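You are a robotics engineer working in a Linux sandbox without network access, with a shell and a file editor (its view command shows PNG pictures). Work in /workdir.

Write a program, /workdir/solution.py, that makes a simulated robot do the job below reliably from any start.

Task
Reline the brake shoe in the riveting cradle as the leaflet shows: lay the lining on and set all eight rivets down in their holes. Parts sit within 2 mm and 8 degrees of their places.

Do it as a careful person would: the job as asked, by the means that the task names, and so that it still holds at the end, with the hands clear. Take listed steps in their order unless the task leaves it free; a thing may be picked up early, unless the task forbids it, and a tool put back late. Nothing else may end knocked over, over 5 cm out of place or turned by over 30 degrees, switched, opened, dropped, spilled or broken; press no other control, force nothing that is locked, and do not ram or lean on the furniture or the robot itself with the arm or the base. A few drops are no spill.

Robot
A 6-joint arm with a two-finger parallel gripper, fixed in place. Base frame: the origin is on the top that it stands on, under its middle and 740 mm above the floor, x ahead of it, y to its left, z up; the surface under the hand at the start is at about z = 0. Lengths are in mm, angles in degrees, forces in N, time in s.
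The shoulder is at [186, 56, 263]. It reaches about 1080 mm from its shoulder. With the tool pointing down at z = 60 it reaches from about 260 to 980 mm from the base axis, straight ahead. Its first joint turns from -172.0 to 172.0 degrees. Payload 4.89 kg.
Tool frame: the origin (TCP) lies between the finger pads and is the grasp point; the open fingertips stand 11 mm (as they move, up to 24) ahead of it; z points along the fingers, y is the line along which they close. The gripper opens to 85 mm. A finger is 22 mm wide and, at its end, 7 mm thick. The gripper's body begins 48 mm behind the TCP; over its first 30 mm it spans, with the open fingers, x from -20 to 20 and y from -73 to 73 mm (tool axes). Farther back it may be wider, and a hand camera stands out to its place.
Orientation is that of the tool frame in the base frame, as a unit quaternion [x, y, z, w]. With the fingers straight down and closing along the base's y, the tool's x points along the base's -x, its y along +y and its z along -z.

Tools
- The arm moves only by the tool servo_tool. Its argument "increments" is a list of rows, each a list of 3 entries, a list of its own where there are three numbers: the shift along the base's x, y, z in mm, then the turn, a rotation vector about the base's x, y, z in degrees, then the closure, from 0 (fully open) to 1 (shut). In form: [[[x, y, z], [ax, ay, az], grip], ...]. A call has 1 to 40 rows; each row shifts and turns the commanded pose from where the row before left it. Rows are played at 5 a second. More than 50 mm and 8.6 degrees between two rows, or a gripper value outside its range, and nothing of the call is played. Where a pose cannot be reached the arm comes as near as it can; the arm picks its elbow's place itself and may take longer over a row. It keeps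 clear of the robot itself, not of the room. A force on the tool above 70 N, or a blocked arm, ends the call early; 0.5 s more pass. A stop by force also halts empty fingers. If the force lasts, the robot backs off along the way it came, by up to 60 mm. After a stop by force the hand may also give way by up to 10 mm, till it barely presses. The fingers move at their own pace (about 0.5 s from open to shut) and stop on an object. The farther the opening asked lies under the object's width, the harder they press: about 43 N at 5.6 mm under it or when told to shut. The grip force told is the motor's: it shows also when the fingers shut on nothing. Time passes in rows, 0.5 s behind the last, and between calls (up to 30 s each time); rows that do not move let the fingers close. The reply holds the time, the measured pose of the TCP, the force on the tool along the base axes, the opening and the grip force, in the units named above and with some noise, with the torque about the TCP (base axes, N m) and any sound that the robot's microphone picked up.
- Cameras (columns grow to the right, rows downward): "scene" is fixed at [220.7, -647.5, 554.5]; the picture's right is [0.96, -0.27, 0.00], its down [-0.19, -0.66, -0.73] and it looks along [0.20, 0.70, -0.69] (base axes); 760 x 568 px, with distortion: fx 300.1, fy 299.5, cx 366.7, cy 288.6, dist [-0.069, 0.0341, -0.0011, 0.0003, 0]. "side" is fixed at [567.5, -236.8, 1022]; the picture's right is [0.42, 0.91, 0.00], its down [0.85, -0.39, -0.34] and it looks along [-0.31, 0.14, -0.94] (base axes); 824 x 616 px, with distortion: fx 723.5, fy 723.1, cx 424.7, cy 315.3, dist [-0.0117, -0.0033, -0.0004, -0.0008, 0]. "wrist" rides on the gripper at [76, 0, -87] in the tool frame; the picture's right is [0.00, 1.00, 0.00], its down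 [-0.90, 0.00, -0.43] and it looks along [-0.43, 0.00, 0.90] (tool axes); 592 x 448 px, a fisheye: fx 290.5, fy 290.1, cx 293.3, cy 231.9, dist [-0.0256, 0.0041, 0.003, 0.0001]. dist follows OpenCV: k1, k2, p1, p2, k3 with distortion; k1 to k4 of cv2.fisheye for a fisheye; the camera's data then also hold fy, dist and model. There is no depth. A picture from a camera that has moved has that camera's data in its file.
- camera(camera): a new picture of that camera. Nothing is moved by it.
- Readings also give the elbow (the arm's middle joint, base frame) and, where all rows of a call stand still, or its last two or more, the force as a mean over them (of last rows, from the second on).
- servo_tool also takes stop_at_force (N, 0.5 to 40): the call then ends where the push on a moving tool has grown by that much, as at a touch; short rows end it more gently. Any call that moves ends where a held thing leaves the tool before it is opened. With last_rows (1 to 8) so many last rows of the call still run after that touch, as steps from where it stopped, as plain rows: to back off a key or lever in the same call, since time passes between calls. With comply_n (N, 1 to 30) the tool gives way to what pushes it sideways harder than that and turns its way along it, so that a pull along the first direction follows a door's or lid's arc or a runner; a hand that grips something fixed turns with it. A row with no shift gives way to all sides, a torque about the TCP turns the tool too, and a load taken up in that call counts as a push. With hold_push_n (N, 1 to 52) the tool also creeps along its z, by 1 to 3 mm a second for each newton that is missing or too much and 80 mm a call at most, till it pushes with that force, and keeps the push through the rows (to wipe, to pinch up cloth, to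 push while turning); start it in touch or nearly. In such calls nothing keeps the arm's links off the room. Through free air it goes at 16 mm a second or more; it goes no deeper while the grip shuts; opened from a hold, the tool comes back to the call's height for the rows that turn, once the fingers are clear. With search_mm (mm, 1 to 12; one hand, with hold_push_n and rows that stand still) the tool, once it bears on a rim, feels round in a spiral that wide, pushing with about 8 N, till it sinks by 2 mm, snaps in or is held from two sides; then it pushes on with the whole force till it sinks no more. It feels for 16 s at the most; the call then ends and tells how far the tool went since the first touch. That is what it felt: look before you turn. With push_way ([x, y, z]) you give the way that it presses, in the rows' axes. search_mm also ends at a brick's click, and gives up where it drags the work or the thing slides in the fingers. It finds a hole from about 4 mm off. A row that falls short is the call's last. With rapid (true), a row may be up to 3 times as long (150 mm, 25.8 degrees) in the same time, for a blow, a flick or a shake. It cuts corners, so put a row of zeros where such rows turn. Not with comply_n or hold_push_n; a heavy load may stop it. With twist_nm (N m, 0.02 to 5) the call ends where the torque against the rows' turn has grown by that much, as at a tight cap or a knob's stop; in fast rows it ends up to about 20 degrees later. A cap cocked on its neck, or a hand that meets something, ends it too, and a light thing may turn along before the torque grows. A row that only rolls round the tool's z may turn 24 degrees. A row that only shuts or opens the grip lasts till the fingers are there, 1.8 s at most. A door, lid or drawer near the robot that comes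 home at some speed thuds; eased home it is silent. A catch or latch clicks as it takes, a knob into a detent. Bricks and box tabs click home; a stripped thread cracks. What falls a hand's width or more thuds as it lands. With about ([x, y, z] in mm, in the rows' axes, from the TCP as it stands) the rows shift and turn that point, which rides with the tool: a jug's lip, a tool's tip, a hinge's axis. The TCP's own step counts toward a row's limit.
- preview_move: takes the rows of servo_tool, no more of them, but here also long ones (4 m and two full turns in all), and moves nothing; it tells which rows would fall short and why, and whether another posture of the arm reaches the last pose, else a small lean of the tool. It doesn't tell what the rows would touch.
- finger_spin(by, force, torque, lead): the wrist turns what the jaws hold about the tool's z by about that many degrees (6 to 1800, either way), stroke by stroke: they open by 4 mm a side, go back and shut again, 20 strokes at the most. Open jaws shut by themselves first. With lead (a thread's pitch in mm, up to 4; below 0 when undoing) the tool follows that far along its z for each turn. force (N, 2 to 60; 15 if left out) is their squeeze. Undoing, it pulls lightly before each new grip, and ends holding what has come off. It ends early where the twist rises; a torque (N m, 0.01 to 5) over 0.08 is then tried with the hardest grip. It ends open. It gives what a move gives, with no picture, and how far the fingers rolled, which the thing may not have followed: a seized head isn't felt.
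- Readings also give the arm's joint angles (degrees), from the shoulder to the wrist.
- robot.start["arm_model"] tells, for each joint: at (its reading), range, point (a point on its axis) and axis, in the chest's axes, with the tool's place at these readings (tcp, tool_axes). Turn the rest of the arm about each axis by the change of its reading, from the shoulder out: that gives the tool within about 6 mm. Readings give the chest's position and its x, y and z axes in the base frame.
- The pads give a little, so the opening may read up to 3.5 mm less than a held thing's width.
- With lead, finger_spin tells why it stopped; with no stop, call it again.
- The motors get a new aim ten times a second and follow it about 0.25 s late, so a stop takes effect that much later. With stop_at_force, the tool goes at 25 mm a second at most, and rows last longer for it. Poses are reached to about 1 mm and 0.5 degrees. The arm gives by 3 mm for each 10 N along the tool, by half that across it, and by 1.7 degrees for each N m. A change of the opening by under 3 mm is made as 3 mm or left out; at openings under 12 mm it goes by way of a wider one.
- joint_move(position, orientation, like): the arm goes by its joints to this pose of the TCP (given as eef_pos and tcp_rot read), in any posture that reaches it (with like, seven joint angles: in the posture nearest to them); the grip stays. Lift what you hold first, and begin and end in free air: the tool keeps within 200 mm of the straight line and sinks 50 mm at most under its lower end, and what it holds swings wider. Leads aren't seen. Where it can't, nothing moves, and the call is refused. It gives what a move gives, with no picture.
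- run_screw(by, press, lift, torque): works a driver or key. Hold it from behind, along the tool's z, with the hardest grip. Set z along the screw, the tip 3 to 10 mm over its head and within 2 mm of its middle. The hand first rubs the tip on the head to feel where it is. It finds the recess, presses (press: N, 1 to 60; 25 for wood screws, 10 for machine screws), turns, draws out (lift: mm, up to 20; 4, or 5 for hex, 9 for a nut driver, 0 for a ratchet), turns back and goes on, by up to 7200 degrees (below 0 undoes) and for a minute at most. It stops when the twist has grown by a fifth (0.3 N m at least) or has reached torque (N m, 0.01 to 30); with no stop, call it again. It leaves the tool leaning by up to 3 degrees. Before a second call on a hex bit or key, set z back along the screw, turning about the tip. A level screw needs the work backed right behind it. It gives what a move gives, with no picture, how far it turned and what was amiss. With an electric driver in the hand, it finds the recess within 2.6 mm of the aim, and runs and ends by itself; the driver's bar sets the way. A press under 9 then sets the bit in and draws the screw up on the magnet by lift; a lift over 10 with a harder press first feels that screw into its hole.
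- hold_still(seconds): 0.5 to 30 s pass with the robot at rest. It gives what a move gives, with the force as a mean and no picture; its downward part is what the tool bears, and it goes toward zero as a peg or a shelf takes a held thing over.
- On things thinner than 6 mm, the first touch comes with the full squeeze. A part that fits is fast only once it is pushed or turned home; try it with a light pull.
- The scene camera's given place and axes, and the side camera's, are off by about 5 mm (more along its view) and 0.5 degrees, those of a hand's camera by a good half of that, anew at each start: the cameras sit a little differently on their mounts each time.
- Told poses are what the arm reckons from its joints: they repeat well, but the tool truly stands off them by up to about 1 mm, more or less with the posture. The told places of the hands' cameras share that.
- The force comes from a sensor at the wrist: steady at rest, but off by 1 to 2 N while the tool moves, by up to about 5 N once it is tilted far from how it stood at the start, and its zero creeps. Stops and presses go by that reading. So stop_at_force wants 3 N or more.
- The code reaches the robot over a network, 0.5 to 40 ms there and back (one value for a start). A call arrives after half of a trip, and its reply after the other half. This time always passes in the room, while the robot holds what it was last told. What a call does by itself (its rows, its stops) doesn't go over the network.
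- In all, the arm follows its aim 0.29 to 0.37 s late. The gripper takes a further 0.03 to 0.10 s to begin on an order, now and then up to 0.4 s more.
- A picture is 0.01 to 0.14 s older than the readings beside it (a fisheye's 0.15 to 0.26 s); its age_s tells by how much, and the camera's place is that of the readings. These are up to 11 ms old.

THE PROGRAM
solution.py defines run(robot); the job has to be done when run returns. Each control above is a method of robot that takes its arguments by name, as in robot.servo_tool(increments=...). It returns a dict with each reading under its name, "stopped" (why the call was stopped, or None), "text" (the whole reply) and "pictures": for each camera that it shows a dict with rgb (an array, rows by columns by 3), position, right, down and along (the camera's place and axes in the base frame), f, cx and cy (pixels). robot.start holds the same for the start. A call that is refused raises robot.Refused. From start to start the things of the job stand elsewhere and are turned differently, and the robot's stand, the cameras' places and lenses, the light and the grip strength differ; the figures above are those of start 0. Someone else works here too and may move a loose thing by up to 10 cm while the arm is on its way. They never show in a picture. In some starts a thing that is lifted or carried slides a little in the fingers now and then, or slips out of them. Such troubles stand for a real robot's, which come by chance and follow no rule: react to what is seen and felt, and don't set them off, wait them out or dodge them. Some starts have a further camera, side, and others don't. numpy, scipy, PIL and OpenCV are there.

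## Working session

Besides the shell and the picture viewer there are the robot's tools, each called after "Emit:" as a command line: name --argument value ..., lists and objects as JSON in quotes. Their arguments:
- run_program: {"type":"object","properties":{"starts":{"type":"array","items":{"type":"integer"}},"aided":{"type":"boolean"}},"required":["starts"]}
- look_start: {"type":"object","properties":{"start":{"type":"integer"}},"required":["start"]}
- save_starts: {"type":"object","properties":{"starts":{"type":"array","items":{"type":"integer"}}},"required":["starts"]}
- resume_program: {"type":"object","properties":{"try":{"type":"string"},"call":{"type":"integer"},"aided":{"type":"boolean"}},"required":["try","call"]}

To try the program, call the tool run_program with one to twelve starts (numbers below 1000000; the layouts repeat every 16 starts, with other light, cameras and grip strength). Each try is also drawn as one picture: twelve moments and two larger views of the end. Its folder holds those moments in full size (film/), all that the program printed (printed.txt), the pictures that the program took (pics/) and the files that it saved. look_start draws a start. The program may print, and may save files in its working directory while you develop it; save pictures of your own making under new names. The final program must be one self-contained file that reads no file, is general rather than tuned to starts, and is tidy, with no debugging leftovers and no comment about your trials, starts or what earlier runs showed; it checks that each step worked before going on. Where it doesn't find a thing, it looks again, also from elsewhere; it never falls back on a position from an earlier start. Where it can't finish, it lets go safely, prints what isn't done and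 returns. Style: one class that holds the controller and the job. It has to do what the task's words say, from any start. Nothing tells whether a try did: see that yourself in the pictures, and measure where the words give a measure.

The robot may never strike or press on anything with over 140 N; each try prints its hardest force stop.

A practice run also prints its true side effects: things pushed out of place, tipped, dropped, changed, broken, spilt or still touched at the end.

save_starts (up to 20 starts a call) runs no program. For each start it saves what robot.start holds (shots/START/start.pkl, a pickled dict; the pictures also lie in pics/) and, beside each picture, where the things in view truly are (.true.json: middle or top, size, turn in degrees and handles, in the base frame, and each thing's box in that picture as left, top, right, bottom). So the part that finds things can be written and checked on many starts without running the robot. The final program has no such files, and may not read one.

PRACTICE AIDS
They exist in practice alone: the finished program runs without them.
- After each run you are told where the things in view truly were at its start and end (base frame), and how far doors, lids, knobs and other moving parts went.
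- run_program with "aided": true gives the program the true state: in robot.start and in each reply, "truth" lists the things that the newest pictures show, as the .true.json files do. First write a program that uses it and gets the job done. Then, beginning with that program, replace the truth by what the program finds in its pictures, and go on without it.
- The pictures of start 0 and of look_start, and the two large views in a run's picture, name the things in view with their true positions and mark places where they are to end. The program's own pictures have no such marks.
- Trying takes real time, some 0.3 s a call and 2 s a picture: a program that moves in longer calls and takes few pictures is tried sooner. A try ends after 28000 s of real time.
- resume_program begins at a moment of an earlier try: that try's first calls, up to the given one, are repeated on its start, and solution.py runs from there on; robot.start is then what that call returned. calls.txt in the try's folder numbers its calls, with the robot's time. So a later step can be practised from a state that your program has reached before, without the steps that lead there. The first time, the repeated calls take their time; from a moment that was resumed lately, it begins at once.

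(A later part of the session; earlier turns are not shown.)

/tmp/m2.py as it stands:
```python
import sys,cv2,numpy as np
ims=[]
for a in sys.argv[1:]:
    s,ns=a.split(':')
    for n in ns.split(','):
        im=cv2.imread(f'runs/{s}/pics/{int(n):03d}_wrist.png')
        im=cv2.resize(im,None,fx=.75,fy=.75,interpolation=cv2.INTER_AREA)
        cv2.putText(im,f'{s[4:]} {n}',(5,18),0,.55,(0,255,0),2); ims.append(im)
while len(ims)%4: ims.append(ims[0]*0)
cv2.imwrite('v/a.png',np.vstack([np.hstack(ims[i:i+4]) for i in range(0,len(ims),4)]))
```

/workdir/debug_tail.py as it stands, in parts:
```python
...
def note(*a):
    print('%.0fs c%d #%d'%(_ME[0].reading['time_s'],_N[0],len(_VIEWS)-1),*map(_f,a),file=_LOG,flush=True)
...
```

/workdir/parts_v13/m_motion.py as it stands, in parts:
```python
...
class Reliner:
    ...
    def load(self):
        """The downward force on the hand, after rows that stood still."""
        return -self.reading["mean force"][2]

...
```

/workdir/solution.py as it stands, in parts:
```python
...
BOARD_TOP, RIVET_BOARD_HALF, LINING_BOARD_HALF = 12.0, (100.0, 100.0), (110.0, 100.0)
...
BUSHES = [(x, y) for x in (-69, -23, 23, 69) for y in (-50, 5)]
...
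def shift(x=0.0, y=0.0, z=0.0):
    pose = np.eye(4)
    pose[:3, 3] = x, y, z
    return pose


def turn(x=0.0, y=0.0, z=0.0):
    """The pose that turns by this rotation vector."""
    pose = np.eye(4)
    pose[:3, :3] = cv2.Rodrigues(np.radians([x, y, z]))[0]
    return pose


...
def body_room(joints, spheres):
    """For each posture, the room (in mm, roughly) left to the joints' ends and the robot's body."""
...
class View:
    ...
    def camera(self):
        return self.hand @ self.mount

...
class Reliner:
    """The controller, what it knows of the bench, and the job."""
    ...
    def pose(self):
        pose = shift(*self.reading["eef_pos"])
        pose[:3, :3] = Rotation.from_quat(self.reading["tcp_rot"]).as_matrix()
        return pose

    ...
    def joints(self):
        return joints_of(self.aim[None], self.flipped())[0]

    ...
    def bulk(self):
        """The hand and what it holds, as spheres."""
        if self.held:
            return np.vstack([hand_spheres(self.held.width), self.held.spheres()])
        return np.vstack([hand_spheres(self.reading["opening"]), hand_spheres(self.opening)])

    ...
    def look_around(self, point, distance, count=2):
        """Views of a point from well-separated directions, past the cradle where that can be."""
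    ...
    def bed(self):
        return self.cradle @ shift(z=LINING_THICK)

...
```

```bash
cd /workdir && cat > tl3.py <<'E'
import sys,glob,json,numpy as np
d='runs/%s'%sys.argv[1]
C=[l.split() for l in open(d+'/calls.txt')]
cams=[c for c in C if c[3]=='camera']
F=sorted(glob.glob(d+'/pics/*_wrist.json'),key=lambda f:int(f.split('/')[-1].split('_')[0]))[1:]
lo=int(sys.argv[2]) if len(sys.argv)>2 else 0
for f,c in zip(F,cams):
    j=json.load(open(f)); n=int(f.split('/')[-1].split('_')[0])
    dn,al=np.array(j['down']),np.array(j['along'])
    x,z=(-0.90*dn-0.43*al),(-0.43*dn+0.90*al)
    t=np.array(j['position'])-76*x+87*z
    if int(c[0])>=lo: print('pic',n,'call',c[0],c[1],t.round(),'z',z.round(2),'x',x.round(2))
E
python3 tl3.py 052_start129 140; awk 'NR>765{printf "%s:%s ", $1,substr($4,1,1)}' runs/052_start129/calls.txt | sed 's/[0-9]*:p //g' | cut -c1-3000
```

```text
pic 169 call 143 222.6 [293. -60. 164.] z [ 0.    0.16 -0.98] x [-0.71 -0.7  -0.11]
pic 172 call 146 226.1 [ 187. -224.   95.] z [ 0.  0. -1.] x [-1.  0. -0.]
pic 181 call 154 237.1 [ 180. -250.  132.] z [ 0.  0. -1.] x [-0.94  0.34 -0.  ]
pic 184 call 157 239.2 [ 199. -201.  107.] z [-0.  0. -1.] x [-0.76  0.64  0.  ]
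pic 188 call 160 244.0 [ 238. -218.  132.] z [-0. -0. -1.] x [-0.18 -0.98  0.  ]
pic 191 call 163 250.9 [ 333. -274.  107.] z [-0. -0. -1.] x [-0.18 -0.98  0.  ]
pic 199 call 170 261.2 [326. -59. 158.] z [ 0.    0.16 -0.98] x [ 0.34 -0.92 -0.15]
pic 204 call 175 268.2 [327. -63. 162.] z [ 0.08  0.19 -0.98] x [ 0.34 -0.92 -0.15]
pic 207 call 178 271.7 [ 372. -289.  107.] z [-0.  0. -1.] x [-0.17 -0.98 -0.  ]
pic 211 call 181 274.6 [ 391. -308.  131.] z [ 0.  0. -1.] x [-0.76 -0.64 -0.  ]
pic 214 call 184 277.3 [ 337. -290.  122.] z [ 0.21  0.   -0.98] x [-0.97  0.   -0.21]
pic 217 call 187 280.0 [ 389. -273.  131.] z [ 0. -0. -1.] x [-0.76  0.64 -0.  ]
pic 220 call 190 282.8 [ 338. -319.  107.] z [ 0. -0. -1.] x [-0.64  0.76 -0.  ]
pic 228 call 197 295.9 [295.  81. 137.] z [-0.   -0.45 -0.89] x [-0.34 -0.84  0.42]
pic 233 call 202 302.9 [294.  81. 142.] z [ 0.01 -0.43 -0.9 ] x [-0.34 -0.85  0.4 ]
pic 237 call 205 307.5 [ 161. -222.  144.] z [ 0.  0. -1.] x [-1.  0. -0.]
pic 241 call 209 314.0 [ 115. -216.  141.] z [-0.41  0.   -0.91] x [ 0.91 -0.   -0.41]
pic 244 call 212 317.1 [ 106. -239.  141.] z [-0.2   0.35 -0.91] x [ 0.46 -0.79 -0.41]
pic 248 call 215 323.1 [ 260. -400.  107.] z [-0.  0. -1.] x [ 0.5  -0.86 -0.  ]
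pic 255 call 222 336.1 [327.  81. 137.] z [ 0.   -0.45 -0.89] x [ 0.96  0.23 -0.11]
pic 269 call 235 354.3 [329.  84. 138.] z [-0.02 -0.48 -0.88] x [ 0.96  0.22 -0.14]
pic 273 call 238 356.7 [318.  80. 184.] z [ 0.    0.01 -1.  ] x [ 1. -0.  0.]
pic 279 call 244 365.4 [326.  84. 142.] z [ 0.   -0.45 -0.89] x [1. 0. 0.]
pic 282 call 247 372.1 [ 374. -287.  108.] z [ 0.  0. -1.] x [-0.76 -0.64 -0.  ]
pic 290 call 254 383.4 [ 295. -127.  137.] z [ 0.01  0.46 -0.89] x [-0.57 -0.72 -0.38]
pic 295 call 259 390.6 [ 295. -131.  139.] z [ 0.02  0.5  -0.86] x [-0.57 -0.7  -0.42]
pic 298 call 262 393.1 [ 184. -237.  133.] z [ 0.  0. -1.] x [-0.76 -0.64 -0.01]
pic 306 call 269 398.8 [ 117. -215.  143.] z [-0.41  0.   -0.91] x [ 0.91 -0.   -0.41]
pic 316 call 279 411.9 [  93. -283.  133.] z [ 0. -0. -1.] x [-0.94  0.35 -0.  ]
pic 329 call 291 425.9 [ 122. -228.  148.] z [ 0.16  0.13 -0.98] x [-0.74 -0.63 -0.21]
pic 332 call 294 431.9 [ 126. -277.  132.] z [ 0.  0. -1.] x [0.49 0.87 0.  ]
pic 335 call 297 436.6 [ 117. -287.  123.] z [-0.1   0.18 -0.98] x [ 0.5  -0.84 -0.2 ]
pic 346 call 307 464.7 [  94. -258.   67.] z [ 0.1   0.58 -0.81] x [-0.13 -0.8  -0.59]
pic 354 call 314 483.3 [ 182. -236.  132.] z [-0.  0. -1.] x [-0.76 -0.64 -0.  ]
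pic 360 call 320 488.9 [ 115. -214.  142.] z [-0.4   0.   -0.91] x [ 0.91 -0.   -0.4 ]
pic 373 call 332 502.7 [  57. -252.  120.] z [-0.16  0.13 -0.98] x [-0.75  0.63  0.21]
pic 376 call 335 507.0 [ 214. -241.  132.] z [-0.  0. -1.] x [-0.94  0.34  0.  ]
pic 379 call 338 511.2 [ 272. -208.  132.] z [-0. -0. -1.] x [-0.17 -0.98  0.  ]
pic 382 call 341 513.4 [ 206. -246.  123.] z [ 0.1   0.18 -0.98] x [-0.49 -0.85 -0.21]
pic 385 call 344 520.9 [ 172. -210.  148.] z [ 0.1   0.18 -0.98] x [-0.49 -0.85 -0.21]
pic 396 call 354 534.4 [ 115. -218.  143.] z [-0.41 -0.   -0.91] x [ 0.91  0.   -0.41]
pic 408 call 366 548.0 [  57. -255.  119.] z [-0.15  0.14 -0.98] x [-0.75  0.63  0.21]
pic 421 call 378 562.3 [ 142. -264.  144.] z [ 0.   -0.01 -1.  ] x [-0.76  0.64 -0.01]
pic 427 call 384 565.5 [  67. -222.  142.] z [ 0.4   0.01 -0.91] x [-0.91  0.03 -0.4 ]
pic 1148 call 1099 770.4 [204. 250. 132.] z [-0.01 -0.   -1.  ] x [-0.5  -0.86  0.  ]
pic 1151 call 1102 774.6 [211. 280. 132.] z [-0.   -0.01 -1.  ] x [ 0.94 -0.35  0.  ]
pic 1154 call 1105 781.5 [218. 270. 131.] z [ 0.  0. -1.] x [-0.76  0.65  0.  ]
pic 1157 call 1108 784.3 [375. 228. 132.] z [ 0.  0. -1.] x [-0.94  0.34 -0.  ]
pic 1160 call 1111 788.1 [403. 249. 132.] z [ 0.01 -0.   -1.  ] x [0.18 0.98 0.  ]
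pic 1163 call 1114 790.7 [362. 284. 122.] z [ 0.1  -0.18 -0.98] x [-0.48  0.85 -0.2 ]
pic 1166 call 1117 794.5 [237. 356. 132.] z [ 0.  0. -1.] x [0.5  0.86 0.  ]
pic 1169 call 1120 797.2 [175. 408. 132.] z [ 0.  0. -1.] x [-0.17  0.98  0.  ]
pic 1172 call 1123 799.4 [245. 436. 122.] z [-0.03 -0.2  -0.98] x [ 0.17  0.96 -0.2 ]
pic 1175 call 1126 802.0 [356. 408. 132.] z [ 0.01  0.   -1.  ] x [-0.17  0.98  0.  ]
pic 1179 call 1129 804.7 [398. 447. 122.] z [-0.1  -0.18 -0.98] x [ 0.49  0.84 -0.21]
pic 1182 call 1132 806.8 [417. 356. 131.] z [ 0.01 -0.   -1.  ] x [0.51 0.86 0.  ]
pic 1185 call 1135 811.8 [397. 296. 210.] z [ 0.    0.01 -1.  ] x [-1.    0.01 -0.  ]
pic 1188 call 1138 814.3 [267. 157. 210.] z [ 0.    0.01 -1.  ] x [-1.    0.01 -0.  ]
pic 1191 call 1141 816.8 [398.  36. 210.] z [ 0.    0.01 -1.  ] x [-1.    0.01 -0.  ]
pic 1194 call 1144 819.5 [267. -83. 210.] z [-0.    0.01 -1.  ] x [-1.    0.01  0.  ]
pic 1197 call 1147 822.0 [ 397. -193.  210.] z [-0.    0.01 -1.  ] x [-1.    0.01  0.  ]
pic 1200 call 1150 824.3 [ 267. -293.  209.] z [-0.    0.01 -1.  ] x [-1.    0.01  0.  ]
pic 1203 call 1153 826.6 [ 398. -393.  209.] z [-0.    0.01 -1.  ] x [-1.    0.01  0.  ]
pic 1206 call 1156 836.8 [247. 331. 209.] z [-0.  0. -1.] x [-1.  0.  0.]
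pic 1209 call 1159 839.4 [437. 192. 209.] z [-0.  0. -1.] x [-1.  0.  0.]
pic 1212 call 1162 841.9 [283.  88. 209.] z [-0.  0. -1.] x [-1.  0.  0.]
pic 1215 call 1165 844.4 [437. -48. 210.] z [-0.  0. -1.] x [-1.  0.  0.]
pic 1219 call 1168 847.3 [ 248. -158.  209.] z [-0.01  0.   -1.  ] x [-1.    0.    0.01]
pic 1222 call 1171 850.0 [ 438. -258.  210.] z [-0.  0. -1.] x [-1.  0.  0.]
pic 1225 call 1174 852.8 [ 247. -359.  210.] z [-0.  0. -1.] x [-1.  0.  0.]
pic 1229 call 1178 859.0 [ 152. -266.  144.] z [ 0.  0. -1.] x [-0.76  0.64  0.  ]
pic 1237 call 1186 872.1 [ 149. -240.  123.] z [-0.04  0.2  -0.98] x [ 0.17 -0.96 -0.21]
pic 1240 call 1189 875.8 [ 124. -217.  141.] z [-0.4  -0.   -0.91] x [ 0.91 -0.01 -0.4 ]
pic 1246 call 1194 903.2 [ 112. -265.   60.] z [-0.28  0.69 -0.67] x [-0.48  0.5   0.72]
pic 1256 call 1204 914.6 [  79. -325.  118.] z [-0.1   0.18 -0.98] x [-0.49  0.84  0.2 ]
pic 1259 call 1207 917.7 [ 127. -276.  131.] z [ 0. -0. -1.] x [ 0.5   0.86 -0.  ]
pic 1262 call 1210 922.4 [ 118. -286.  122.] z [-0.1   0.18 -0.98] x [ 0.49 -0.84 -0.21]
pic 1265 call 1213 927.4 [ 116. -195.  147.] z [-0.04  0.21 -0.98] x [ 0.17 -0.96 -0.21]
pic 1271 call 1219 930.8 [ 122. -181.  140.] z [-0.38  0.14 -0.91] x [ 0.86 -0.31 -0.41]
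pic 1281 call 1229 944.2 [  95. -259.  131.] z [ 0.  0. -1.] x [-1.  0. -0.]
pic 1285 call 1232 947.3 [ 221. -215.  131.] z [ 0.  0. -1.] x [-1.  0. -0.]
pic 1288 call 1235 950.5 [ 220. -202.  105.] z [ 0.01  0.   -1.  ] x [-0.5   0.86 -0.  ]
pic 1291 call 1238 956.5 [ 250. -207.  131.] z [-0.  0. -1.] x [ 0.17 -0.98 -0.  ]
pic 1294 call 1241 987.7 [ 120. -259.   70.] z [-0.26  0.53 -0.81] x [ 0.36 -0.72 -0.59]
pic 1302 call 1248 1004.4 [309. 276.  79.] z [-0.07  0.59 -0.8 ] x [ 0.1  -0.8  -0.59]
pic 1309 call 1255 1014.5 [303. 290. 132.] z [-0.  0. -1.] x [ 0.5  -0.86 -0.  ]
pic 1312 call 1258 1017.7 [284. 257. 122.] z [ 0.11  0.18 -0.97] x [-0.48 -0.85 -0.21]
pic 1315 call 1261 1019.7 [264. 349. 132.] z [ 0.01  0.   -1.  ] x [-0.5  -0.86 -0.01]
pic 1318 call 1264 1030.1 [302. 291.  95.] z [-0.08  0.06 -0.99] x [-0.79  0.6   0.1 ]
pic 1325 call 1271 1046.7 [ 327. -108.  136.] z [ 0.   -0.83 -0.55] x [-0.   -0.55  0.83]
pic 1345 call 1290 1074.4 [ 367. -307.  277.] z [ 0.2  -0.08 -0.97] x [-0.92  0.32 -0.22]
pic 1348 call 1293 1077.5 [372. -28. 277.] z [ 0.21 -0.   -0.97] x [-0.97 -0.   -0.21]
pic 1352 call 1297 1089.7 [372. 222. 277.] z [ 0.22  0.   -0.97] x [-0.97 -0.   -0.22]
pic 1356 call 1301 1100.5 [ 324. -106.  137.] z [ 0.09 -0.82 -0.56] x [-0.01 -0.56  0.82]
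pic 1360 call 1305 1109.5 [309. 200.  83.] z [ 0.11 -0.18 -0.97] x [ 0.11 -0.97  0.19]
pic 1368 call 1312 1118.8 [288. 208. 132.] z [ 0.01  0.   -1.  ] x [-0.17 -0.98 -0.  ]
pic 1371 call 1315 1122.6 [316. 229. 132.] z [ 0. -0. -1.] x [ 0.94 -0.34  0.  ]
pic 1374 call 1318 1125.2 [329. 173. 123.] z [-0.1   0.19 -0.97] x [ 0.49 -0.84 -0.21]
pic 1377 call 1321 1130.3 [307. -85. 206.] z [-0.  0. -1.] x [ 0.76  0.64 -0.  ]
pic 1380 call 1324 1134.2 [306. -75. 198.] z [ 0.11 -0.18 -0.97] x [-0.49  0.84 -0.21]
pic 1385 call 1329 1148.9 [320. -83. 206.] z [ 0.01  0.   -1.  ] x [-0.94 -0.35 -0.01]
pic 1388 call 1332 1156.5 [313. 204.  95.] z [ 0.03 -0.1  -0.99] x [ 0.21 -0.97  0.1 ]
pic 1395 call 1339 1168.7 [ 330. -106.  137.] z [-0.25 -0.8  -0.54] x [-0.03 -0.56  0.83]
pic 1401 call 1344 1176.0 [ 331. -110.  140.] z [-0.15 -0.82 -0.55] x [-0.02 -0.55  0.83]
pic 1404 call 1347 1184.1 [311. -34. 207.] z [ 0.  0. -1.] x [0.5  0.87 0.  ]
pic 1407 call 1350 1187.8 [283. -48. 208.] z [ 0.    0.01 -1.  ] x [ 0.94 -0.33 -0.  ]
767:s 774:s 781:s 788:s 790:s 794:s 797:s 799:s 801:s 806:s 809:s 811:s 815:s 817:s 819:s 821:s 827:s 855:s 869:s 883:s 890:s 897:s 904:s 911:s 918:s 925:s 936:s 947:s 958:s 970:s 982:s 994:s 1037:s 1038:s 1039:s 1048:s 1057:s 1066:s 1067:s 1068:s 1069:s 1078:s 1087:s 1096:s 1098:s 1099:c 1101:s 1102:c 1104:s 1105:c 1107:s 1108:c 1110:s 1111:c 1113:s 1114:c 1116:s 1117:c 1119:s 1120:c 1122:s 1123:c 1125:s 1126:c 1128:s 1129:c 1131:s 1132:c 1134:s 1135:c 1137:s 1138:c 1140:s 1141:c 1143:s 1144:c 1146:s 1147:c 1149:s 1150:c 1152:s 1153:c 1155:s 1156:c 1158:s 1159:c 1161:s 1162:c 1164:s 1165:c 1167:s 1168:c 1170:s 1171:c 1173:s 1174:c 1177:s 1178:c 1182:s 1183:s 1185:s 1186:c 1188:s 1189:c 1190:s 1191:s 1193:s 1194:c 1195:s 1196:s 1197:s 1198:s 1199:s 1203:s 1204:c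 1206:s 1207:c 1209:s 1210:c 1212:s 1213:c 1218:s 1219:c 1222:s 1223:s 1228:s 1229:c 1231:s 1232:c 1234:s 1235:c 1237:s 1238:c 1240:s 1241:c 1242:s 1243:s 1244:s 1245:s 1247:s 1248:c 1249:s 1250:s 1251:s 1252:s 1254:s 1255:c 1257:s 1258:c 1260:s 1261:c 1263:s 1264:c 1265:s 1266:s 1267:s 1268:s 1270:s 1271:c 1272:s 1273:s 1274:s 1275:s 1276:s 1277:s 1278:s 1279:s 1280:s 1281:s 1282:s 1283:s 1284:s 1285:s 1286:s 1287:s 1289:s 1290:c 1292:s 1293:c 1295:s 1296:s 1297:c 1299:s 1300:s 1301:c 1302:s 1304:s 1305:c 1306:s 1307:s 1308:s 1309:s 1311:s 1312:c 1314:s 1315:c 1317:s 1318:c 1320:s 1321:c 1323:s 1324:c 1325:s 1326:s 1328:s 1329:c 1331:s 1332:c 1333:s 1334:s 1335:s 1336:s 1338:s 1339:c 1340:s 1341:s 1342:s 1343:s 1344:c 1346:s 1347:c 1349:s 1350:c 
```

```bash
cd /workdir && python3 /tmp/m2.py 052_start129:172,181,237,244,298,332,346,354,376,427,1237,1246,1259,1294,1302,1325
```

```text
(no output)
```

View /workdir/v/a.png

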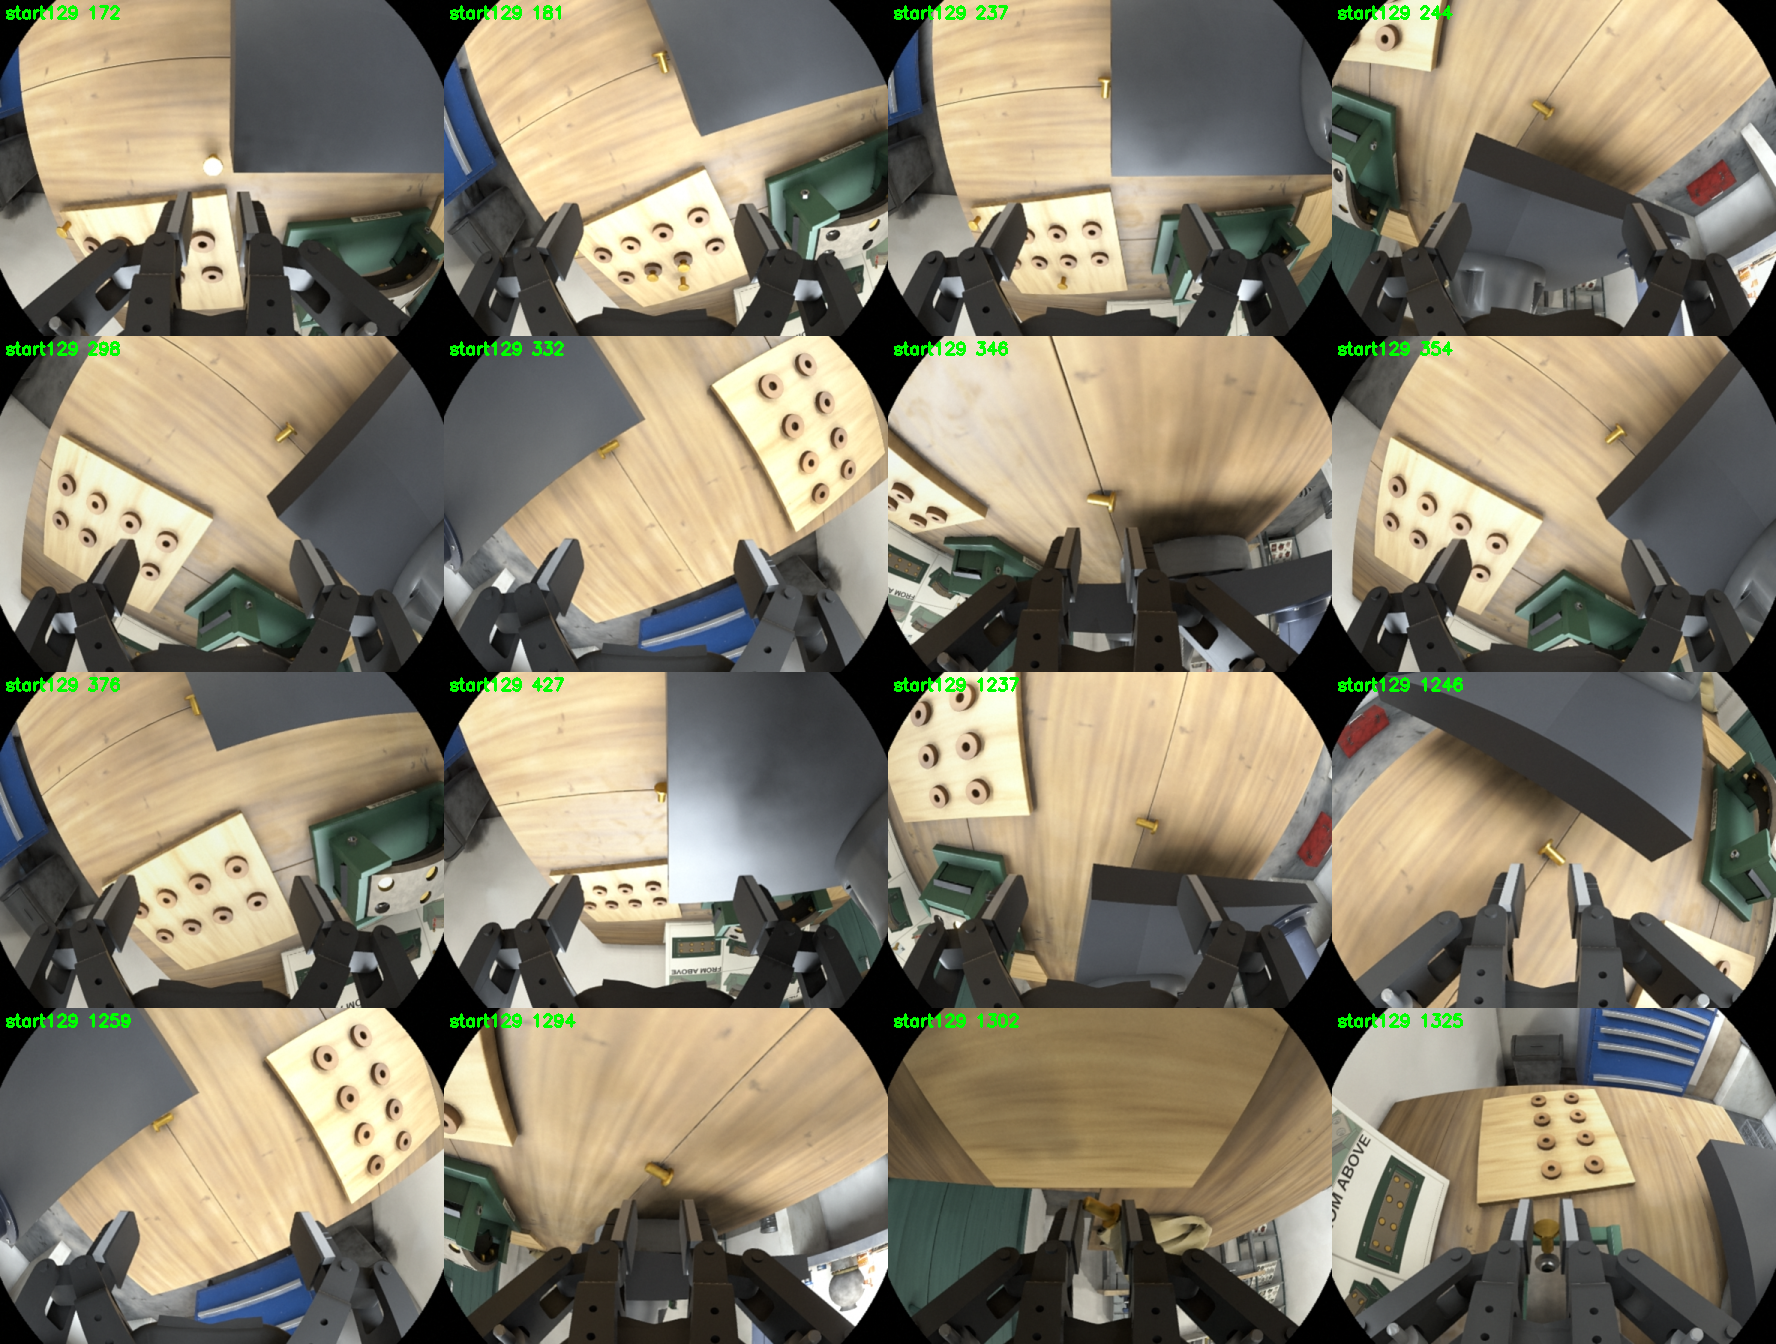

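View /workdir/runs/052_start129/film.png

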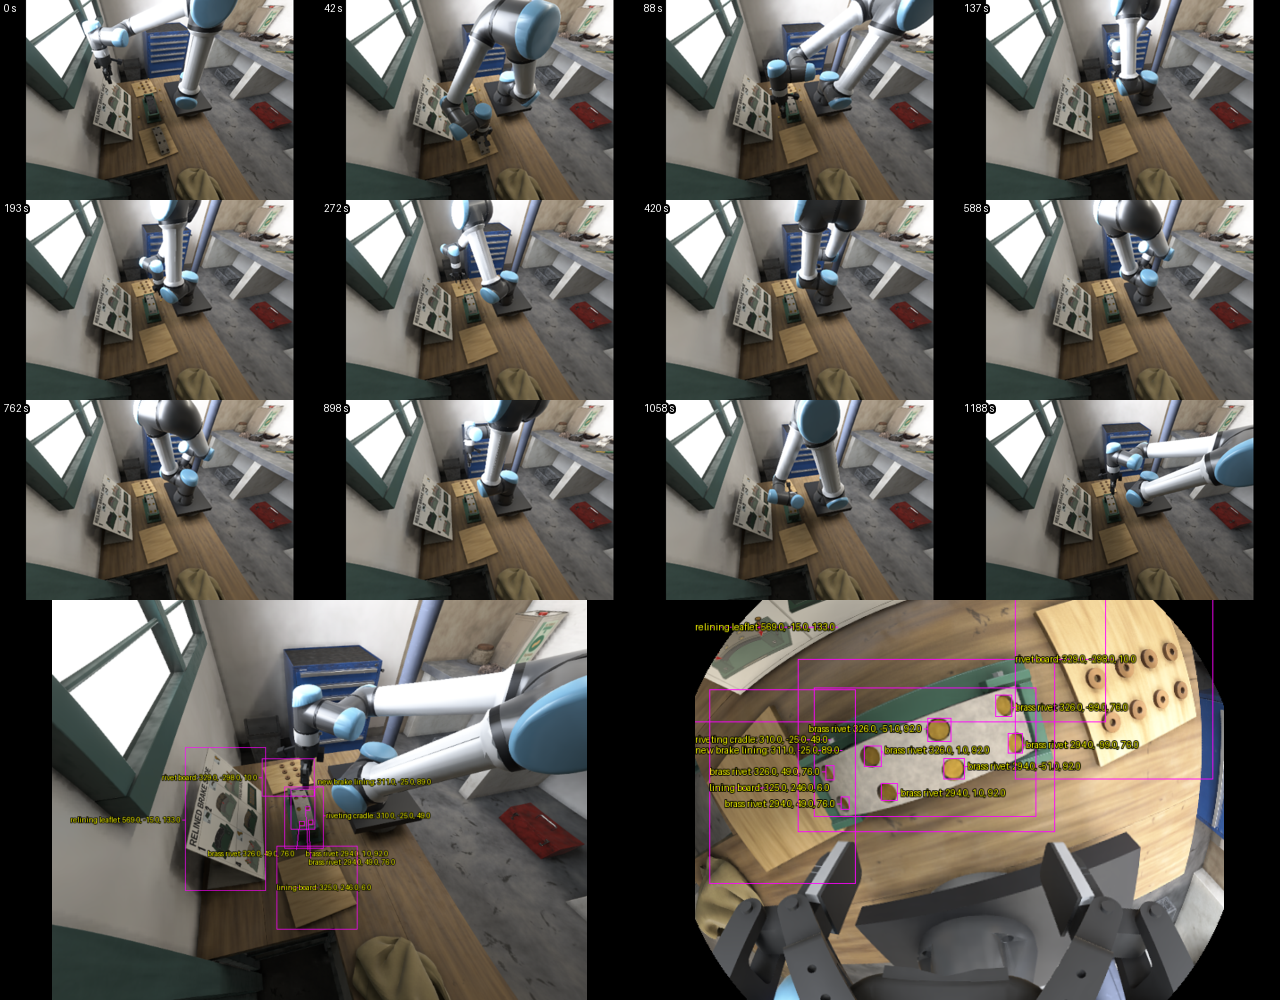

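```bash
cd /workdir && cat mkres.py; cat build.sh; cat debug_tail.py; ls exp parts; cat rep.sh
```

```text
"""a build that takes up an earlier try with one rivet lacking: mkres.py RUN x y z hole depot_x depot_y depot_yaw"""
import sys,pickle,os,numpy as np
run=sys.argv[1]; x,y,z,hole,dx,dy,dyaw=map(float,sys.argv[2:9])
V,mount,cradle,lining,leaflet,boards=pickle.load(open(f'/workdir/runs/{run}/views.pkl','rb'))
os.system('/workdir/build.sh')
A=lambda a:'np.array(%r)'%a.tolist()
open('/workdir/solution.py','a').write(f'''
def _resume(self):
    self.mount,self.cradle,self.lining,self.leaflet={A(mount)},{A(cradle)},{A(lining)},{A(leaflet)}
    self.boards=[{",".join("(%s,%r,%r)"%(A(b),h,u) for b,h,u in boards)}]
    self.depot=shift({dx},{dy},52)@turn(z={dyaw}); self.lining_laid=True
    self.seated=[i!={int(hole)} for i in range(8)]; self.doubts=[np.array([{x},{y},{z}])]
    try: self.persist(partial(self.place_rivet,{int(hole)}),10)
    except Trouble as t: print('stopped',t)
    self.clear_off(); print(self.seated)
Reliner.run=_resume
''')
#!/bin/bash
cd /workdir; cat parts/[a-z]_*.py debug_tail.py > solution.py; python3 -m py_compile solution.py && wc -l solution.py


import pickle as _pickle, time as _time, traceback as _tb
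_LOG=open('notes.txt','w'); _REP=open('replies.txt','w'); _VIEWS=[]; _ME=[]; _N=[0]
def _f(x):
    if isinstance(x,np.ndarray): return '['+' '.join('%.1f'%v for v in x.ravel())+']'
    if isinstance(x,(float,np.floating)): return '%.2f'%x
    if isinstance(x,(list,tuple)): return '('+' '.join(_f(v) for v in x)+')'
    return str(x)
def note(*a):
    print('%.0fs c%d #%d'%(_ME[0].reading['time_s'],_N[0],len(_VIEWS)-1),*map(_f,a),file=_LOG,flush=True)
class _Spy:
    def __init__(self,robot): self._r=robot; self.start=robot.start; self.Refused=robot.Refused
    def __getattr__(self,name):
        fn=getattr(self._r,name)
        def call(**k):
            _N[0]+=1
            try: r=fn(**k)
            except self._r.Refused as e:
                print('c%d'%_N[0],name,'REFUSED',e,file=_REP,flush=True); raise
            rows=k.get('increments',[])
            print('c%d'%_N[0],name,len(rows),_f(np.sum([x[0] for x in rows],0)) if rows else '',{a:b for a,b in k.items() if a!='increments'},'|',r['text'].replace('\n',' ; ')[:900],file=_REP,flush=True)
            if name=='camera':
                picture=r['pictures']['wrist']; me=_ME[0]
                _VIEWS.append((picture,camera_pose(picture)@inverse(me.told_mount),me.reading['opening'],me.reading['time_s'],r.get('truth')))
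            return r
        return call
_play=Reliner.play
def _play2(self,*a,**k):
    try: return _play(self,*a,**k)
    finally:
        if self.reading['stopped']: note('stopped:',self.reading['stopped'][:70],'| open',self.reading['opening'],'at',self.reading['eef_pos'])
Reliner.play=_play2
_tinit=Trouble.__init__
def _tinit2(self,*a): _tinit(self,*a); note('TROUBLE',*a)
Trouble.__init__=_tinit2
def run(robot):
    me=Reliner(_Spy(robot)); _ME.append(me)
    try: me.run()
    except Exception: note(_tb.format_exc()); print(_tb.format_exc()[-600:])
    finally:
        note('cpu',_time.process_time())
        _pickle.dump((_VIEWS,me.mount,me.cradle,me.lining,me.leaflet,me.boards),open('views.pkl','wb'))
def note_truth(view,expected,seen):
    T=_VIEWS[-1][4]
    if T:
        t=min([t for t in T if t['name'].endswith('rivet')],key=lambda t:np.linalg.norm(np.array(t['centre'])-view.hand[:3,3]))
        c=carry(inverse(view.hand),t['centre']); note('   true slide',c-carry(expected,(0,0,-10.5)),'err',carry(seen,(0,0,-10.5))-c)
exp:
e1.py
e10.py
e2.py
e3.py
e4.py
e5.py
e6.py
e7.py
e7a.py
e8.py

parts:
a_head.py
b_view.py
c_fit.py
d_models.py
e_rivets.py
f_grips.py
m_motion.py
n_look.py
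o_job.py
#!/bin/bash
# rep.sh RUN regex
grep "^c\($2\) " runs/$1/replies.txt | sed 's/joint angles.*chest axes: \[\[[^]]*\], \[[^]]*\], \[[^]]*\]\]//; s/tcp_rot[^;]*;//; s/moment[^;]*;//; s/mean force[^;]*;//; s/grip_force[^;]*;//; s/time_s[^;]*;//' | cut -c1-${3:-300}
```

```bash
cd /workdir && cat > exp/e11.py <<'E'

def _resume(self):
    self.cradle=shift(310,-25,98)@turn(z=-90); self.lining=self.bed(); self.lining_laid=True
    self.leaflet=shift(569,-15,0)@turn(z=-93)@shift(y=-76.5)
    self.boards=[(shift(329,-298)@turn(z=-81),RIVET_BOARD_HALF,BUSHES),(shift(325,246)@turn(z=-83),LINING_BOARD_HALF,())]
    self.depot=shift(305,244,52)@turn(z=-83)
    self.seated=[i!=7 for i in range(8)]
    self.reading=self.robot.hold_still(seconds=0.5); self.aim=self.pose()
    note('joints',self.reading['joint angles'],'model',self.joints(),'body',body_room(self.joints()[None],self.bulk()))
    for p in ((95,-215,15),(200,-250,15),(310,-25,100)):
        try: self.look_around(np.array(p,float),210,2)
        except Trouble as t: print('stopped',t)
        note('joints',self.reading['joint angles'],'model',self.joints(),'body',body_room(self.joints()[None],self.bulk()))
Reliner.run=_resume
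E
./build.sh; cat exp/e11.py >> solution.py
```

```text
2026 solution.py
```

Emit:
resume_program --try "052_start129" --call 384

```text
start 129: the program ran to its end; ended at 589 s after 19 calls; force stops 0; side effects: none; picture: runs/053_start129/film.png
truly, at the start (base frame, mm): new brake lining middle [305.0, 244.0, 32.0], turned -83.0 degrees; brass rivet middle [225.0, -244.0, 22.0], turned -47.0 degrees; brass rivet middle [419.0, 35.0, 10.0], turned -69.0 degrees; brass rivet middle [260.0, -400.0, 22.0], turned -161.0 degrees; brass rivet middle [330.0, -275.0, 22.0], turned -81.0 degrees; brass rivet middle [209.0, -93.0, 10.0], turned 3.0 degrees; brass rivet middle [337.0, -320.0, 22.0], turned -81.0 degrees; brass rivet middle [185.0, -226.0, 10.0], turned 51.0 degrees; brass rivet middle [375.0, -288.0, 22.0], turned -79.0 degrees; relining leaflet middle [569.0, -15.0, 133.0], turned -93.0 degrees; riveting cradle middle [310.0, -25.0, 49.0], turned -90.0 degrees; rivet board middle [329.0, -298.0, 10.0], turned -81.0 degrees
truly, at the end (base frame, mm): new brake lining middle [310.0, -24.0, 89.0], turned -90.0 degrees; brass rivet middle [294.0, 1.0, 92.0], turned -11.0 degrees; brass rivet middle [326.0, 1.0, 92.0], turned -79.0 degrees; brass rivet middle [326.0, 49.0, 76.0], turned -78.0 degrees; brass rivet middle [326.0, -50.0, 92.0], turned -56.0 degrees; brass rivet middle [294.0, -50.0, 92.0], turned 57.0 degrees; brass rivet middle [294.0, 49.0, 76.0], turned 31.0 degrees; brass rivet middle [102.0, -220.0, 6.0], turned 77.0 degrees; brass rivet middle [294.0, -99.0, 77.0], turned -54.0 degrees; riveting cradle middle [310.0, -25.0, 49.0], turned -90.0 degrees; relining leaflet middle [569.0, -15.0, 133.0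], turned -93.0 degrees; lining board middle [325.0, 246.0, 6.0], turned -83.0 degrees; rivet board middle [329.0, -298.0, 10.0], turned -81.0 degrees
```

```bash
cd /workdir && cat runs/053_start129/notes.txt; cut -c1-700 runs/053_start129/replies.txt | sed 's/tcp_rot[^;]*;//; s/moment[^;]*;//; s/chest.*//' | head -30; sed -n 380,392p runs/052_start129/calls.txt
```

```text
567s c1 #-1 joints (-145.40 -29.10 0.00 156.20 107.20 77.30 -146.20) model [-145.4 -29.2 156.2 107.2 77.3 -146.1] body [6.4]
574s c7 #1 joints (-104.00 -11.00 0.00 154.10 143.30 90.00 15.80) model [-103.9 -10.8 153.8 142.9 90.0 16.1] body [18.7]
581s c13 #3 joints (-84.30 -7.10 0.00 151.10 143.90 89.70 -124.50) model [-84.0 -7.0 151.0 144.0 90.0 -124.0] body [32.6]
588s c19 #5 joints (-24.80 -31.70 0.00 147.60 115.80 90.30 -164.90) model [-25.2 -31.9 147.8 115.9 90.0 -165.2] body [23.9]
588s c19 #5 cpu 3.20
c1 hold_still 0  {'seconds': 0.5} | time_s: 566.6 ; eef_pos: [67.8, -222.1, 141.9] ;  force: [-0.7, -1.1, 1.4] ; mean force: [-0.46, -1.28, 1.23] ;  opening: 84.7 ; grip_force: 0.0 ; joint angles: [-145.4, -29.1, 0.0, 156.2, 107.2, 77.3, -146.2] ; elbow: [233.8, 112.2, 634.0] ; 
c2 preview_move 5 [67.6 -55.1 -16.3] {} | every row is in reach
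c3 servo_tool 6 [67.6 -55.1 -16.3] {} | time_s: 568.9 ; eef_pos: [135.3, -277.1, 125.6] ;  force: [-0.7, -0.6, -0.2] ; mean force: [-0.18, -1.13, 0.06] ;  opening: 84.7 ; grip_force: 0.2 ; joint angles: [-102.8, -11.3, 0.0, 154.1, 142.8, 89.8, -103.0] ; elbow: [85.1, 78.9, 680.0] ; joints allow a turn about the tool's z of: [270.0, -70.0] ; 
c4 camera 0  {'camera': 'wrist'} | taken
c5 preview_move 18 [-6.8 -3.9 -0.0] {} | every row is in reach
c6 servo_tool 19 [-6.8 -3.9 -0.0] {} | time_s: 573.6 ; eef_pos: [128.4, -280.1, 125.2] ;  force: [-0.5, -0.6, 0.4] ; mean force: [-0.39, -0.51, 0.11] ;  opening: 84.7 ; grip_force: 0.0 ; joint angles: [-104.0, -11.0, 0.0, 154.1, 143.3, 90.0, 15.8] ; elbow: [86.1, 77.2, 680.2] ; joints allow a turn about the tool's z of: [160.0, -190.0] ; 
c7 camera 0  {'camera': 'wrist'} | taken
c8 preview_move 7 [48.7 18.1 0.0] {} | every row is in reach
c9 servo_tool 8 [48.7 18.1 0.0] {} | time_s: 576.5 ; eef_pos: [177.1, -262.0, 125.6] ;  force: [-0.5, 0.0, 0.3] ; mean force: [-0.33, -0.41, 0.14] ;  opening: 84.7 ; grip_force: 0.0 ; joint angles: [-93.8, -11.3, 0.0, 154.0, 142.7, 90.0, -14.0] ; elbow: [72.0, 81.9, 680.1] ; joints allow a turn about the tool's z of: [190.0, -160.0] ; 
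c10 camera 0  {'camera': 'wrist'} | taken
c11 preview_move 18 [45.3 -0.2 0.0] {} | every row is in reach
c12 servo_tool 19 [45.3 -0.2 0.0] {} | time_s: 581.3 ; eef_pos: [222.0, -262.3, 125.1] ;  force: [-1.1, -1.3, 0.3] ; mean force: [-0.92, -0.78, 0.06] ;  opening: 84.7 ; grip_force: 0.1 ; joint angles: [-84.3, -7.1, 0.0, 151.1, 143.9, 89.7, -124.5] ; elbow: [61.9, 52.8, 684.9] ; joints allow a turn about the tool's z of: [300.0, -50.0] ; 
c13 camera 0  {'camera': 'wrist'} | taken
c14 preview_move 9 [89.7 242.1 85.0] {} | every row is in reach
c15 servo_tool 10 [89.7 242.1 85.0] {} | time_s: 584.6 ; eef_pos: [311.8, -20.1, 210.6] ;  force: [-0.7, -0.3, 0.5] ; mean force: [-0.61, 0.52, 0.23] ;  opening: 84.7 ; grip_force: 0.0 ; joint angles: [-36.7, -35.3, 0.0, 148.9, 113.7, 89.9, -97.0] ; elbow: [-133.1, 151.9, 610.0] ; joints allow a turn about the tool's z of: [270.0, -70.0] ; 
c16 camera 0  {'camera': 'wrist'} | taken
c17 preview_move 13 [11.1 45.2 0.0] {} | every row is in reach
c18 servo_tool 14 [11.1 45.2 0.0] {} | time_s: 588.5 ; eef_pos: [323.1, 24.8, 210.7] ;  force: [-0.5, -0.4, 0.9] ; mean force: [-0.39, -0.35, 0.69] ;  opening: 84.7 ; grip_force: 0.1 ; joint angles: [-24.8, -31.7, 0.0, 147.6, 115.8, 90.3, -164.9] ; elbow: [-140.0, 100.1, 625.2] ; joints allow a turn about the tool's z of: [340.0, -10.0] ; 
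c19 camera 0  {'camera': 'wrist'} | taken
380 562.6 s preview_move
381 562.7 s preview_move
382 562.8 s preview_move
383 565.5 s servo_tool
384 565.5 s camera
385 565.7 s preview_move
386 565.8 s preview_move
387 566.5 s preview_move
388 567.7 s servo_tool
389 570.7 s preview_move
390 570.8 s preview_move
391 570.9 s preview_move
392 571.0 s preview_move
```

Emit:
resume_program --try "052_start129" --call 423

```text
start 129: the program crashed; ended at 583 s after 0 calls; force stops 0; side effects: none; picture: runs/054_start129/film.png
truly, at the start (base frame, mm): new brake lining middle [305.0, 244.0, 32.0], turned -83.0 degrees; brass rivet middle [225.0, -244.0, 22.0], turned -47.0 degrees; brass rivet middle [419.0, 35.0, 10.0], turned -69.0 degrees; brass rivet middle [260.0, -400.0, 22.0], turned -161.0 degrees; brass rivet middle [330.0, -275.0, 22.0], turned -81.0 degrees; brass rivet middle [209.0, -93.0, 10.0], turned 3.0 degrees; brass rivet middle [337.0, -320.0, 22.0], turned -81.0 degrees; brass rivet middle [185.0, -226.0, 10.0], turned 51.0 degrees; brass rivet middle [375.0, -288.0, 22.0], turned -79.0 degrees; relining leaflet middle [569.0, -15.0, 133.0], turned -93.0 degrees; riveting cradle middle [310.0, -25.0, 49.0], turned -90.0 degrees; rivet board middle [329.0, -298.0, 10.0], turned -81.0 degrees
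truly, at the end (base frame, mm): new brake lining middle [310.0, -24.0, 89.0], turned -90.0 degrees; brass rivet middle [294.0, 1.0, 92.0], turned -11.0 degrees; brass rivet middle [326.0, 1.0, 92.0], turned -79.0 degrees; brass rivet middle [326.0, 49.0, 76.0], turned -78.0 degrees; brass rivet middle [326.0, -50.0, 92.0], turned -56.0 degrees; brass rivet middle [294.0, -50.0, 92.0], turned 57.0 degrees; brass rivet middle [294.0, 49.0, 76.0], turned 31.0 degrees; brass rivet middle [102.0, -220.0, 6.0], turned 77.0 degrees; brass rivet middle [294.0, -99.0, 77.0], turned -54.0 degrees; rivet board middle [329.0, -298.0, 10.0], turned -81.0 degrees; riveting cradle middle [310.0, -25.0, 49.0], turned -90.0 degrees
Traceback (most recent call last):
  File "solution.py", line 2016, in run
    me=Reliner(_Spy(robot)); _ME.append(me)
  File "solution.py", line 1024, in __init__
    self.told_mount = inverse(self.aim) @ camera_pose(robot.start["pictures"]["wrist"])
                                                      ~~~~~~~~~~~~~~~~~~~~~~~^^^^^^^^^
KeyError: 'wrist'
```

```bash
cd /workdir && cat runs/054_start129/notes.txt; cut -c1-900 runs/054_start129/replies.txt | sed 's/moment[^;]*;//; s/chest.*//' | head -30
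```

```text
(no output)
```

```bash
cd /workdir && cat > exp/e11a.py <<'E'

_run0=run
def run(robot):
    class R:
        Refused=robot.Refused
        def __getattr__(s,n): return getattr(robot,n)
    r=R(); st=dict(robot.hold_still(seconds=0.5)); st['pictures']=robot.camera(camera='wrist')['pictures']; r.start=st
    _run0(r)
E
./build.sh; cat exp/e11.py exp/e11a.py >> solution.py
```

```text
2026 solution.py
```

Emit:
resume_program --try "052_start129" --call 423

```text
start 129: the program ran to its end; ended at 599 s after 61 calls; force stops 0; side effects: none; picture: runs/055_start129/film.png
truly, at the start (base frame, mm): new brake lining middle [305.0, 244.0, 32.0], turned -83.0 degrees; brass rivet middle [225.0, -244.0, 22.0], turned -47.0 degrees; brass rivet middle [419.0, 35.0, 10.0], turned -69.0 degrees; brass rivet middle [260.0, -400.0, 22.0], turned -161.0 degrees; brass rivet middle [330.0, -275.0, 22.0], turned -81.0 degrees; brass rivet middle [209.0, -93.0, 10.0], turned 3.0 degrees; brass rivet middle [337.0, -320.0, 22.0], turned -81.0 degrees; brass rivet middle [185.0, -226.0, 10.0], turned 51.0 degrees; brass rivet middle [375.0, -288.0, 22.0], turned -79.0 degrees; relining leaflet middle [569.0, -15.0, 133.0], turned -93.0 degrees; riveting cradle middle [310.0, -25.0, 49.0], turned -90.0 degrees; rivet board middle [329.0, -298.0, 10.0], turned -81.0 degrees
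truly, at the end (base frame, mm): new brake lining middle [310.0, -24.0, 89.0], turned -90.0 degrees; brass rivet middle [294.0, 1.0, 92.0], turned -11.0 degrees; brass rivet middle [326.0, 1.0, 92.0], turned -79.0 degrees; brass rivet middle [326.0, 49.0, 76.0], turned -78.0 degrees; brass rivet middle [326.0, -50.0, 92.0], turned -56.0 degrees; brass rivet middle [294.0, -50.0, 92.0], turned 57.0 degrees; brass rivet middle [294.0, 49.0, 76.0], turned 31.0 degrees; brass rivet middle [102.0, -220.0, 6.0], turned 77.0 degrees; brass rivet middle [294.0, -99.0, 77.0], turned -54.0 degrees; rivet board middle [329.0, -298.0, 10.0], turned -81.0 degrees; riveting cradle middle [310.0, -25.0, 49.0], turned -90.0 degrees
```

```bash
cd /workdir && cat runs/055_start129/notes.txt | head -30; cut -c1-1100 runs/055_start129/replies.txt | sed 's/moment[^;]*;//; s/chest.*//' | head -12
```

```text
585s c1 #-1 joints (-145.90 -25.60 0.00 151.30 109.20 79.60 -141.90) model [-146.0 -25.6 151.3 109.2 79.6 -142.0] body [30.9]
585s c2 #-1 way refused False [-102.6 -11.2 154.0 142.8 90.0 -102.6] 4.88
585s c3 #-1 way refused False [-118.3 -12.6 154.9 142.3 90.0 -58.3] 5.02
585s c4 #-1 way refused False [-102.4 -6.5 150.6 144.1 90.0 -82.4] 5.63
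585s c5 #-1 way refused False [-114.9 -26.8 155.2 117.5 84.9 -155.3] 6.79
585s c6 #-1 way refused False [-122.1 -10.5 153.5 143.1 90.0 -42.1] 6.81
585s c7 #-1 way refused False [-111.8 -22.2 154.2 124.0 81.1 -132.5] 6.83
585s c8 #-1 way refused False [-113.2 -13.5 152.5 139.0 90.0 -13.2] 7.58
585s c8 #-1 flip
587s c9 #-1 TROUBLE the arm fell short of its aim
587s c10 #-1 way refused False [-102.6 -11.2 154.0 142.8 90.0 -102.6] 4.88
587s c11 #-1 way refused False [-118.3 -12.6 154.9 142.3 90.0 -58.3] 5.02
587s c12 #-1 way refused False [-102.4 -6.5 150.6 144.1 90.0 -82.4] 5.63
587s c13 #-1 way refused False [-114.9 -26.8 155.2 117.5 84.9 -155.3] 6.79
587s c14 #-1 way refused False [-122.1 -10.5 153.5 143.1 90.0 -42.1] 6.81
587s c15 #-1 way refused False [-111.8 -22.2 154.2 124.0 81.1 -132.5] 6.83
587s c16 #-1 way refused False [-113.2 -13.5 152.5 139.0 90.0 -13.2] 7.58
587s c16 #-1 flip
589s c17 #-1 TROUBLE the arm fell short of its aim
589s c17 #-1 joints (-145.90 -25.60 0.00 151.30 109.20 79.60 -141.90) model [-146.0 -25.6 151.3 109.2 79.6 -142.0] body [30.9]
589s c18 #-1 way refused False [-87.7 -10.9 153.8 142.9 90.0 -87.7] 3.02
589s c19 #-1 way refused False [-91.5 -4.3 148.8 144.5 90.0 -51.5] 4.17
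589s c20 #-1 way refused False [-99.6 -2.6 147.3 144.7 90.0 -19.6] 5.68
589s c21 #-1 way refused False [-95.5 -17.8 154.6 135.6 78.1 -95.6] 6.23
589s c22 #-1 way refused False [-88.8 -6.9 150.9 144.0 90.0 -68.8] 6.45
589s c23 #-1 way refused False [-87.1 -13.3 155.3 142.0 90.0 -127.1] 6.46
589s c23 #-1 flip
592s c24 #-1 TROUBLE the arm fell short of its aim
592s c25 #-1 way refused False [-87.7 -10.9 153.8 142.9 90.0 -87.7] 3.02
592s c26 #-1 way refused False [-91.5 -4.3 148.8 144.5 90.0 -51.5] 4.17
c1 hold_still 0  {'seconds': 0.5} | time_s: 585.4 ; eef_pos: [24.3, -238.6, 161.0] ; tcp_rot: [0.047, 0.985, 0.011, 0.168] ; force: [-0.6, -1.2, 0.9] ; mean force: [-0.75, -1.24, 0.69] ;  opening: 84.7 ; grip_force: 0.2 ; joint angles: [-145.9, -25.6, 0.0, 151.3, 109.2, 79.6, -141.9] ; elbow: [215.9, 97.1, 646.0] ; 
c2 preview_move 5 [111.0 -39.0 -35.4] {} | would fall short: row 1, 2 (row 1: the arm would meet the robot's body; short by 26.0 mm and 6.0 degrees; another posture of the arm reaches the last pose)
c3 preview_move 10 [36.6 -42.6 -35.4] {} | would fall short: row 1, 2, 3 (row 1: the arm would meet the robot's body; short by 7.0 mm and 7.0 degrees; no clear posture reaches the last pose from here; it does with the tool turned by [4.0, 14.0, 0.0] degrees about the base axes)
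c4 preview_move 6 [106.3 -65.0 -35.4] {} | would fall short: row 1, 2, 3 (row 1: the arm would meet the robot's body; short by 20.0 mm and 6.0 degrees; another posture of the arm reaches the last pose)
c5 preview_move 8 [105.9 20.6 -17.6] {} | would fall short: row 1, 2 (row 1: the arm would meet the robot's body; short by 15.0 mm and 6.0 degrees; another posture of the arm reaches the last pose)
c6 preview_move 12 [11.7 -51.5 -35.4] {} | would fall short: row 1, 2, 3, 4, 7, 8, 9, 10, 11 (row 1: the arm would meet the robot's body; short by 6.0 mm and 7.0 degrees; no clear posture reaches the last pose from here; it does with the tool turned by [-3.0, 15.0, 0.0] degrees about the base axes)
c7 preview_move 5 [121.9 -7.3 -17.6] {} | would fall short: row 1, 2 (row 1: the arm would meet the robot's body; short by 30.0 mm and 7.0 degrees; another posture of the arm reaches the last pose)
c8 preview_move 15 [57.1 -51.4 -22.7] {} | would fall short: row 1, 2, 3, 4 (row 1: the arm would meet the robot's body; short by 4.0 mm and 7.0 degrees; another posture of the arm reaches the last pose)
c9 servo_tool 40 [-126.8 -132.7 40.1] {} | time_s: 587.4 ; eef_pos: [24.3, -238.6, 161.0] ; tcp_rot: [0.047, 0.985, 0.011, 0.168] ; force: [-0.6, -1.0, 0.6] ;  opening: 84.7 ; grip_force: 0.1 ; joint angles: [-145.9, -25.6, 0.0, 151.3, 109.2, 79.6, -141.9] ; elbow: [215.9, 97.1, 646.0] ; out of reach, approached as far as the arm can: row 1 (row 1: the arm would meet the robot's body; short by 34.0 mm and 4.0 degrees) ; joints allow a turn about the tool's z of: [10.0, -30.0] ; 
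c10 preview_move 5 [111.0 -39.0 -35.4] {} | would fall short: row 1, 2 (row 1: the arm would meet the robot's body; short by 26.0 mm and 6.0 degrees; another posture of the arm reaches the last pose)
c11 preview_move 10 [36.6 -42.6 -35.4] {} | would fall short: row 1, 2, 3 (row 1: the arm would meet the robot's body; short by 7.0 mm and 7.0 degrees; no clear posture reaches the last pose from here; it does with the tool turned by [4.0, 14.0, 0.0] degrees about the base axes)
c12 preview_move 6 [106.3 -65.0 -35.4] {} | would fall short: row 1, 2, 3 (row 1: the arm would meet the robot's body; short by 20.0 mm and 6.0 degrees; another posture of the arm reaches the last pose)
```

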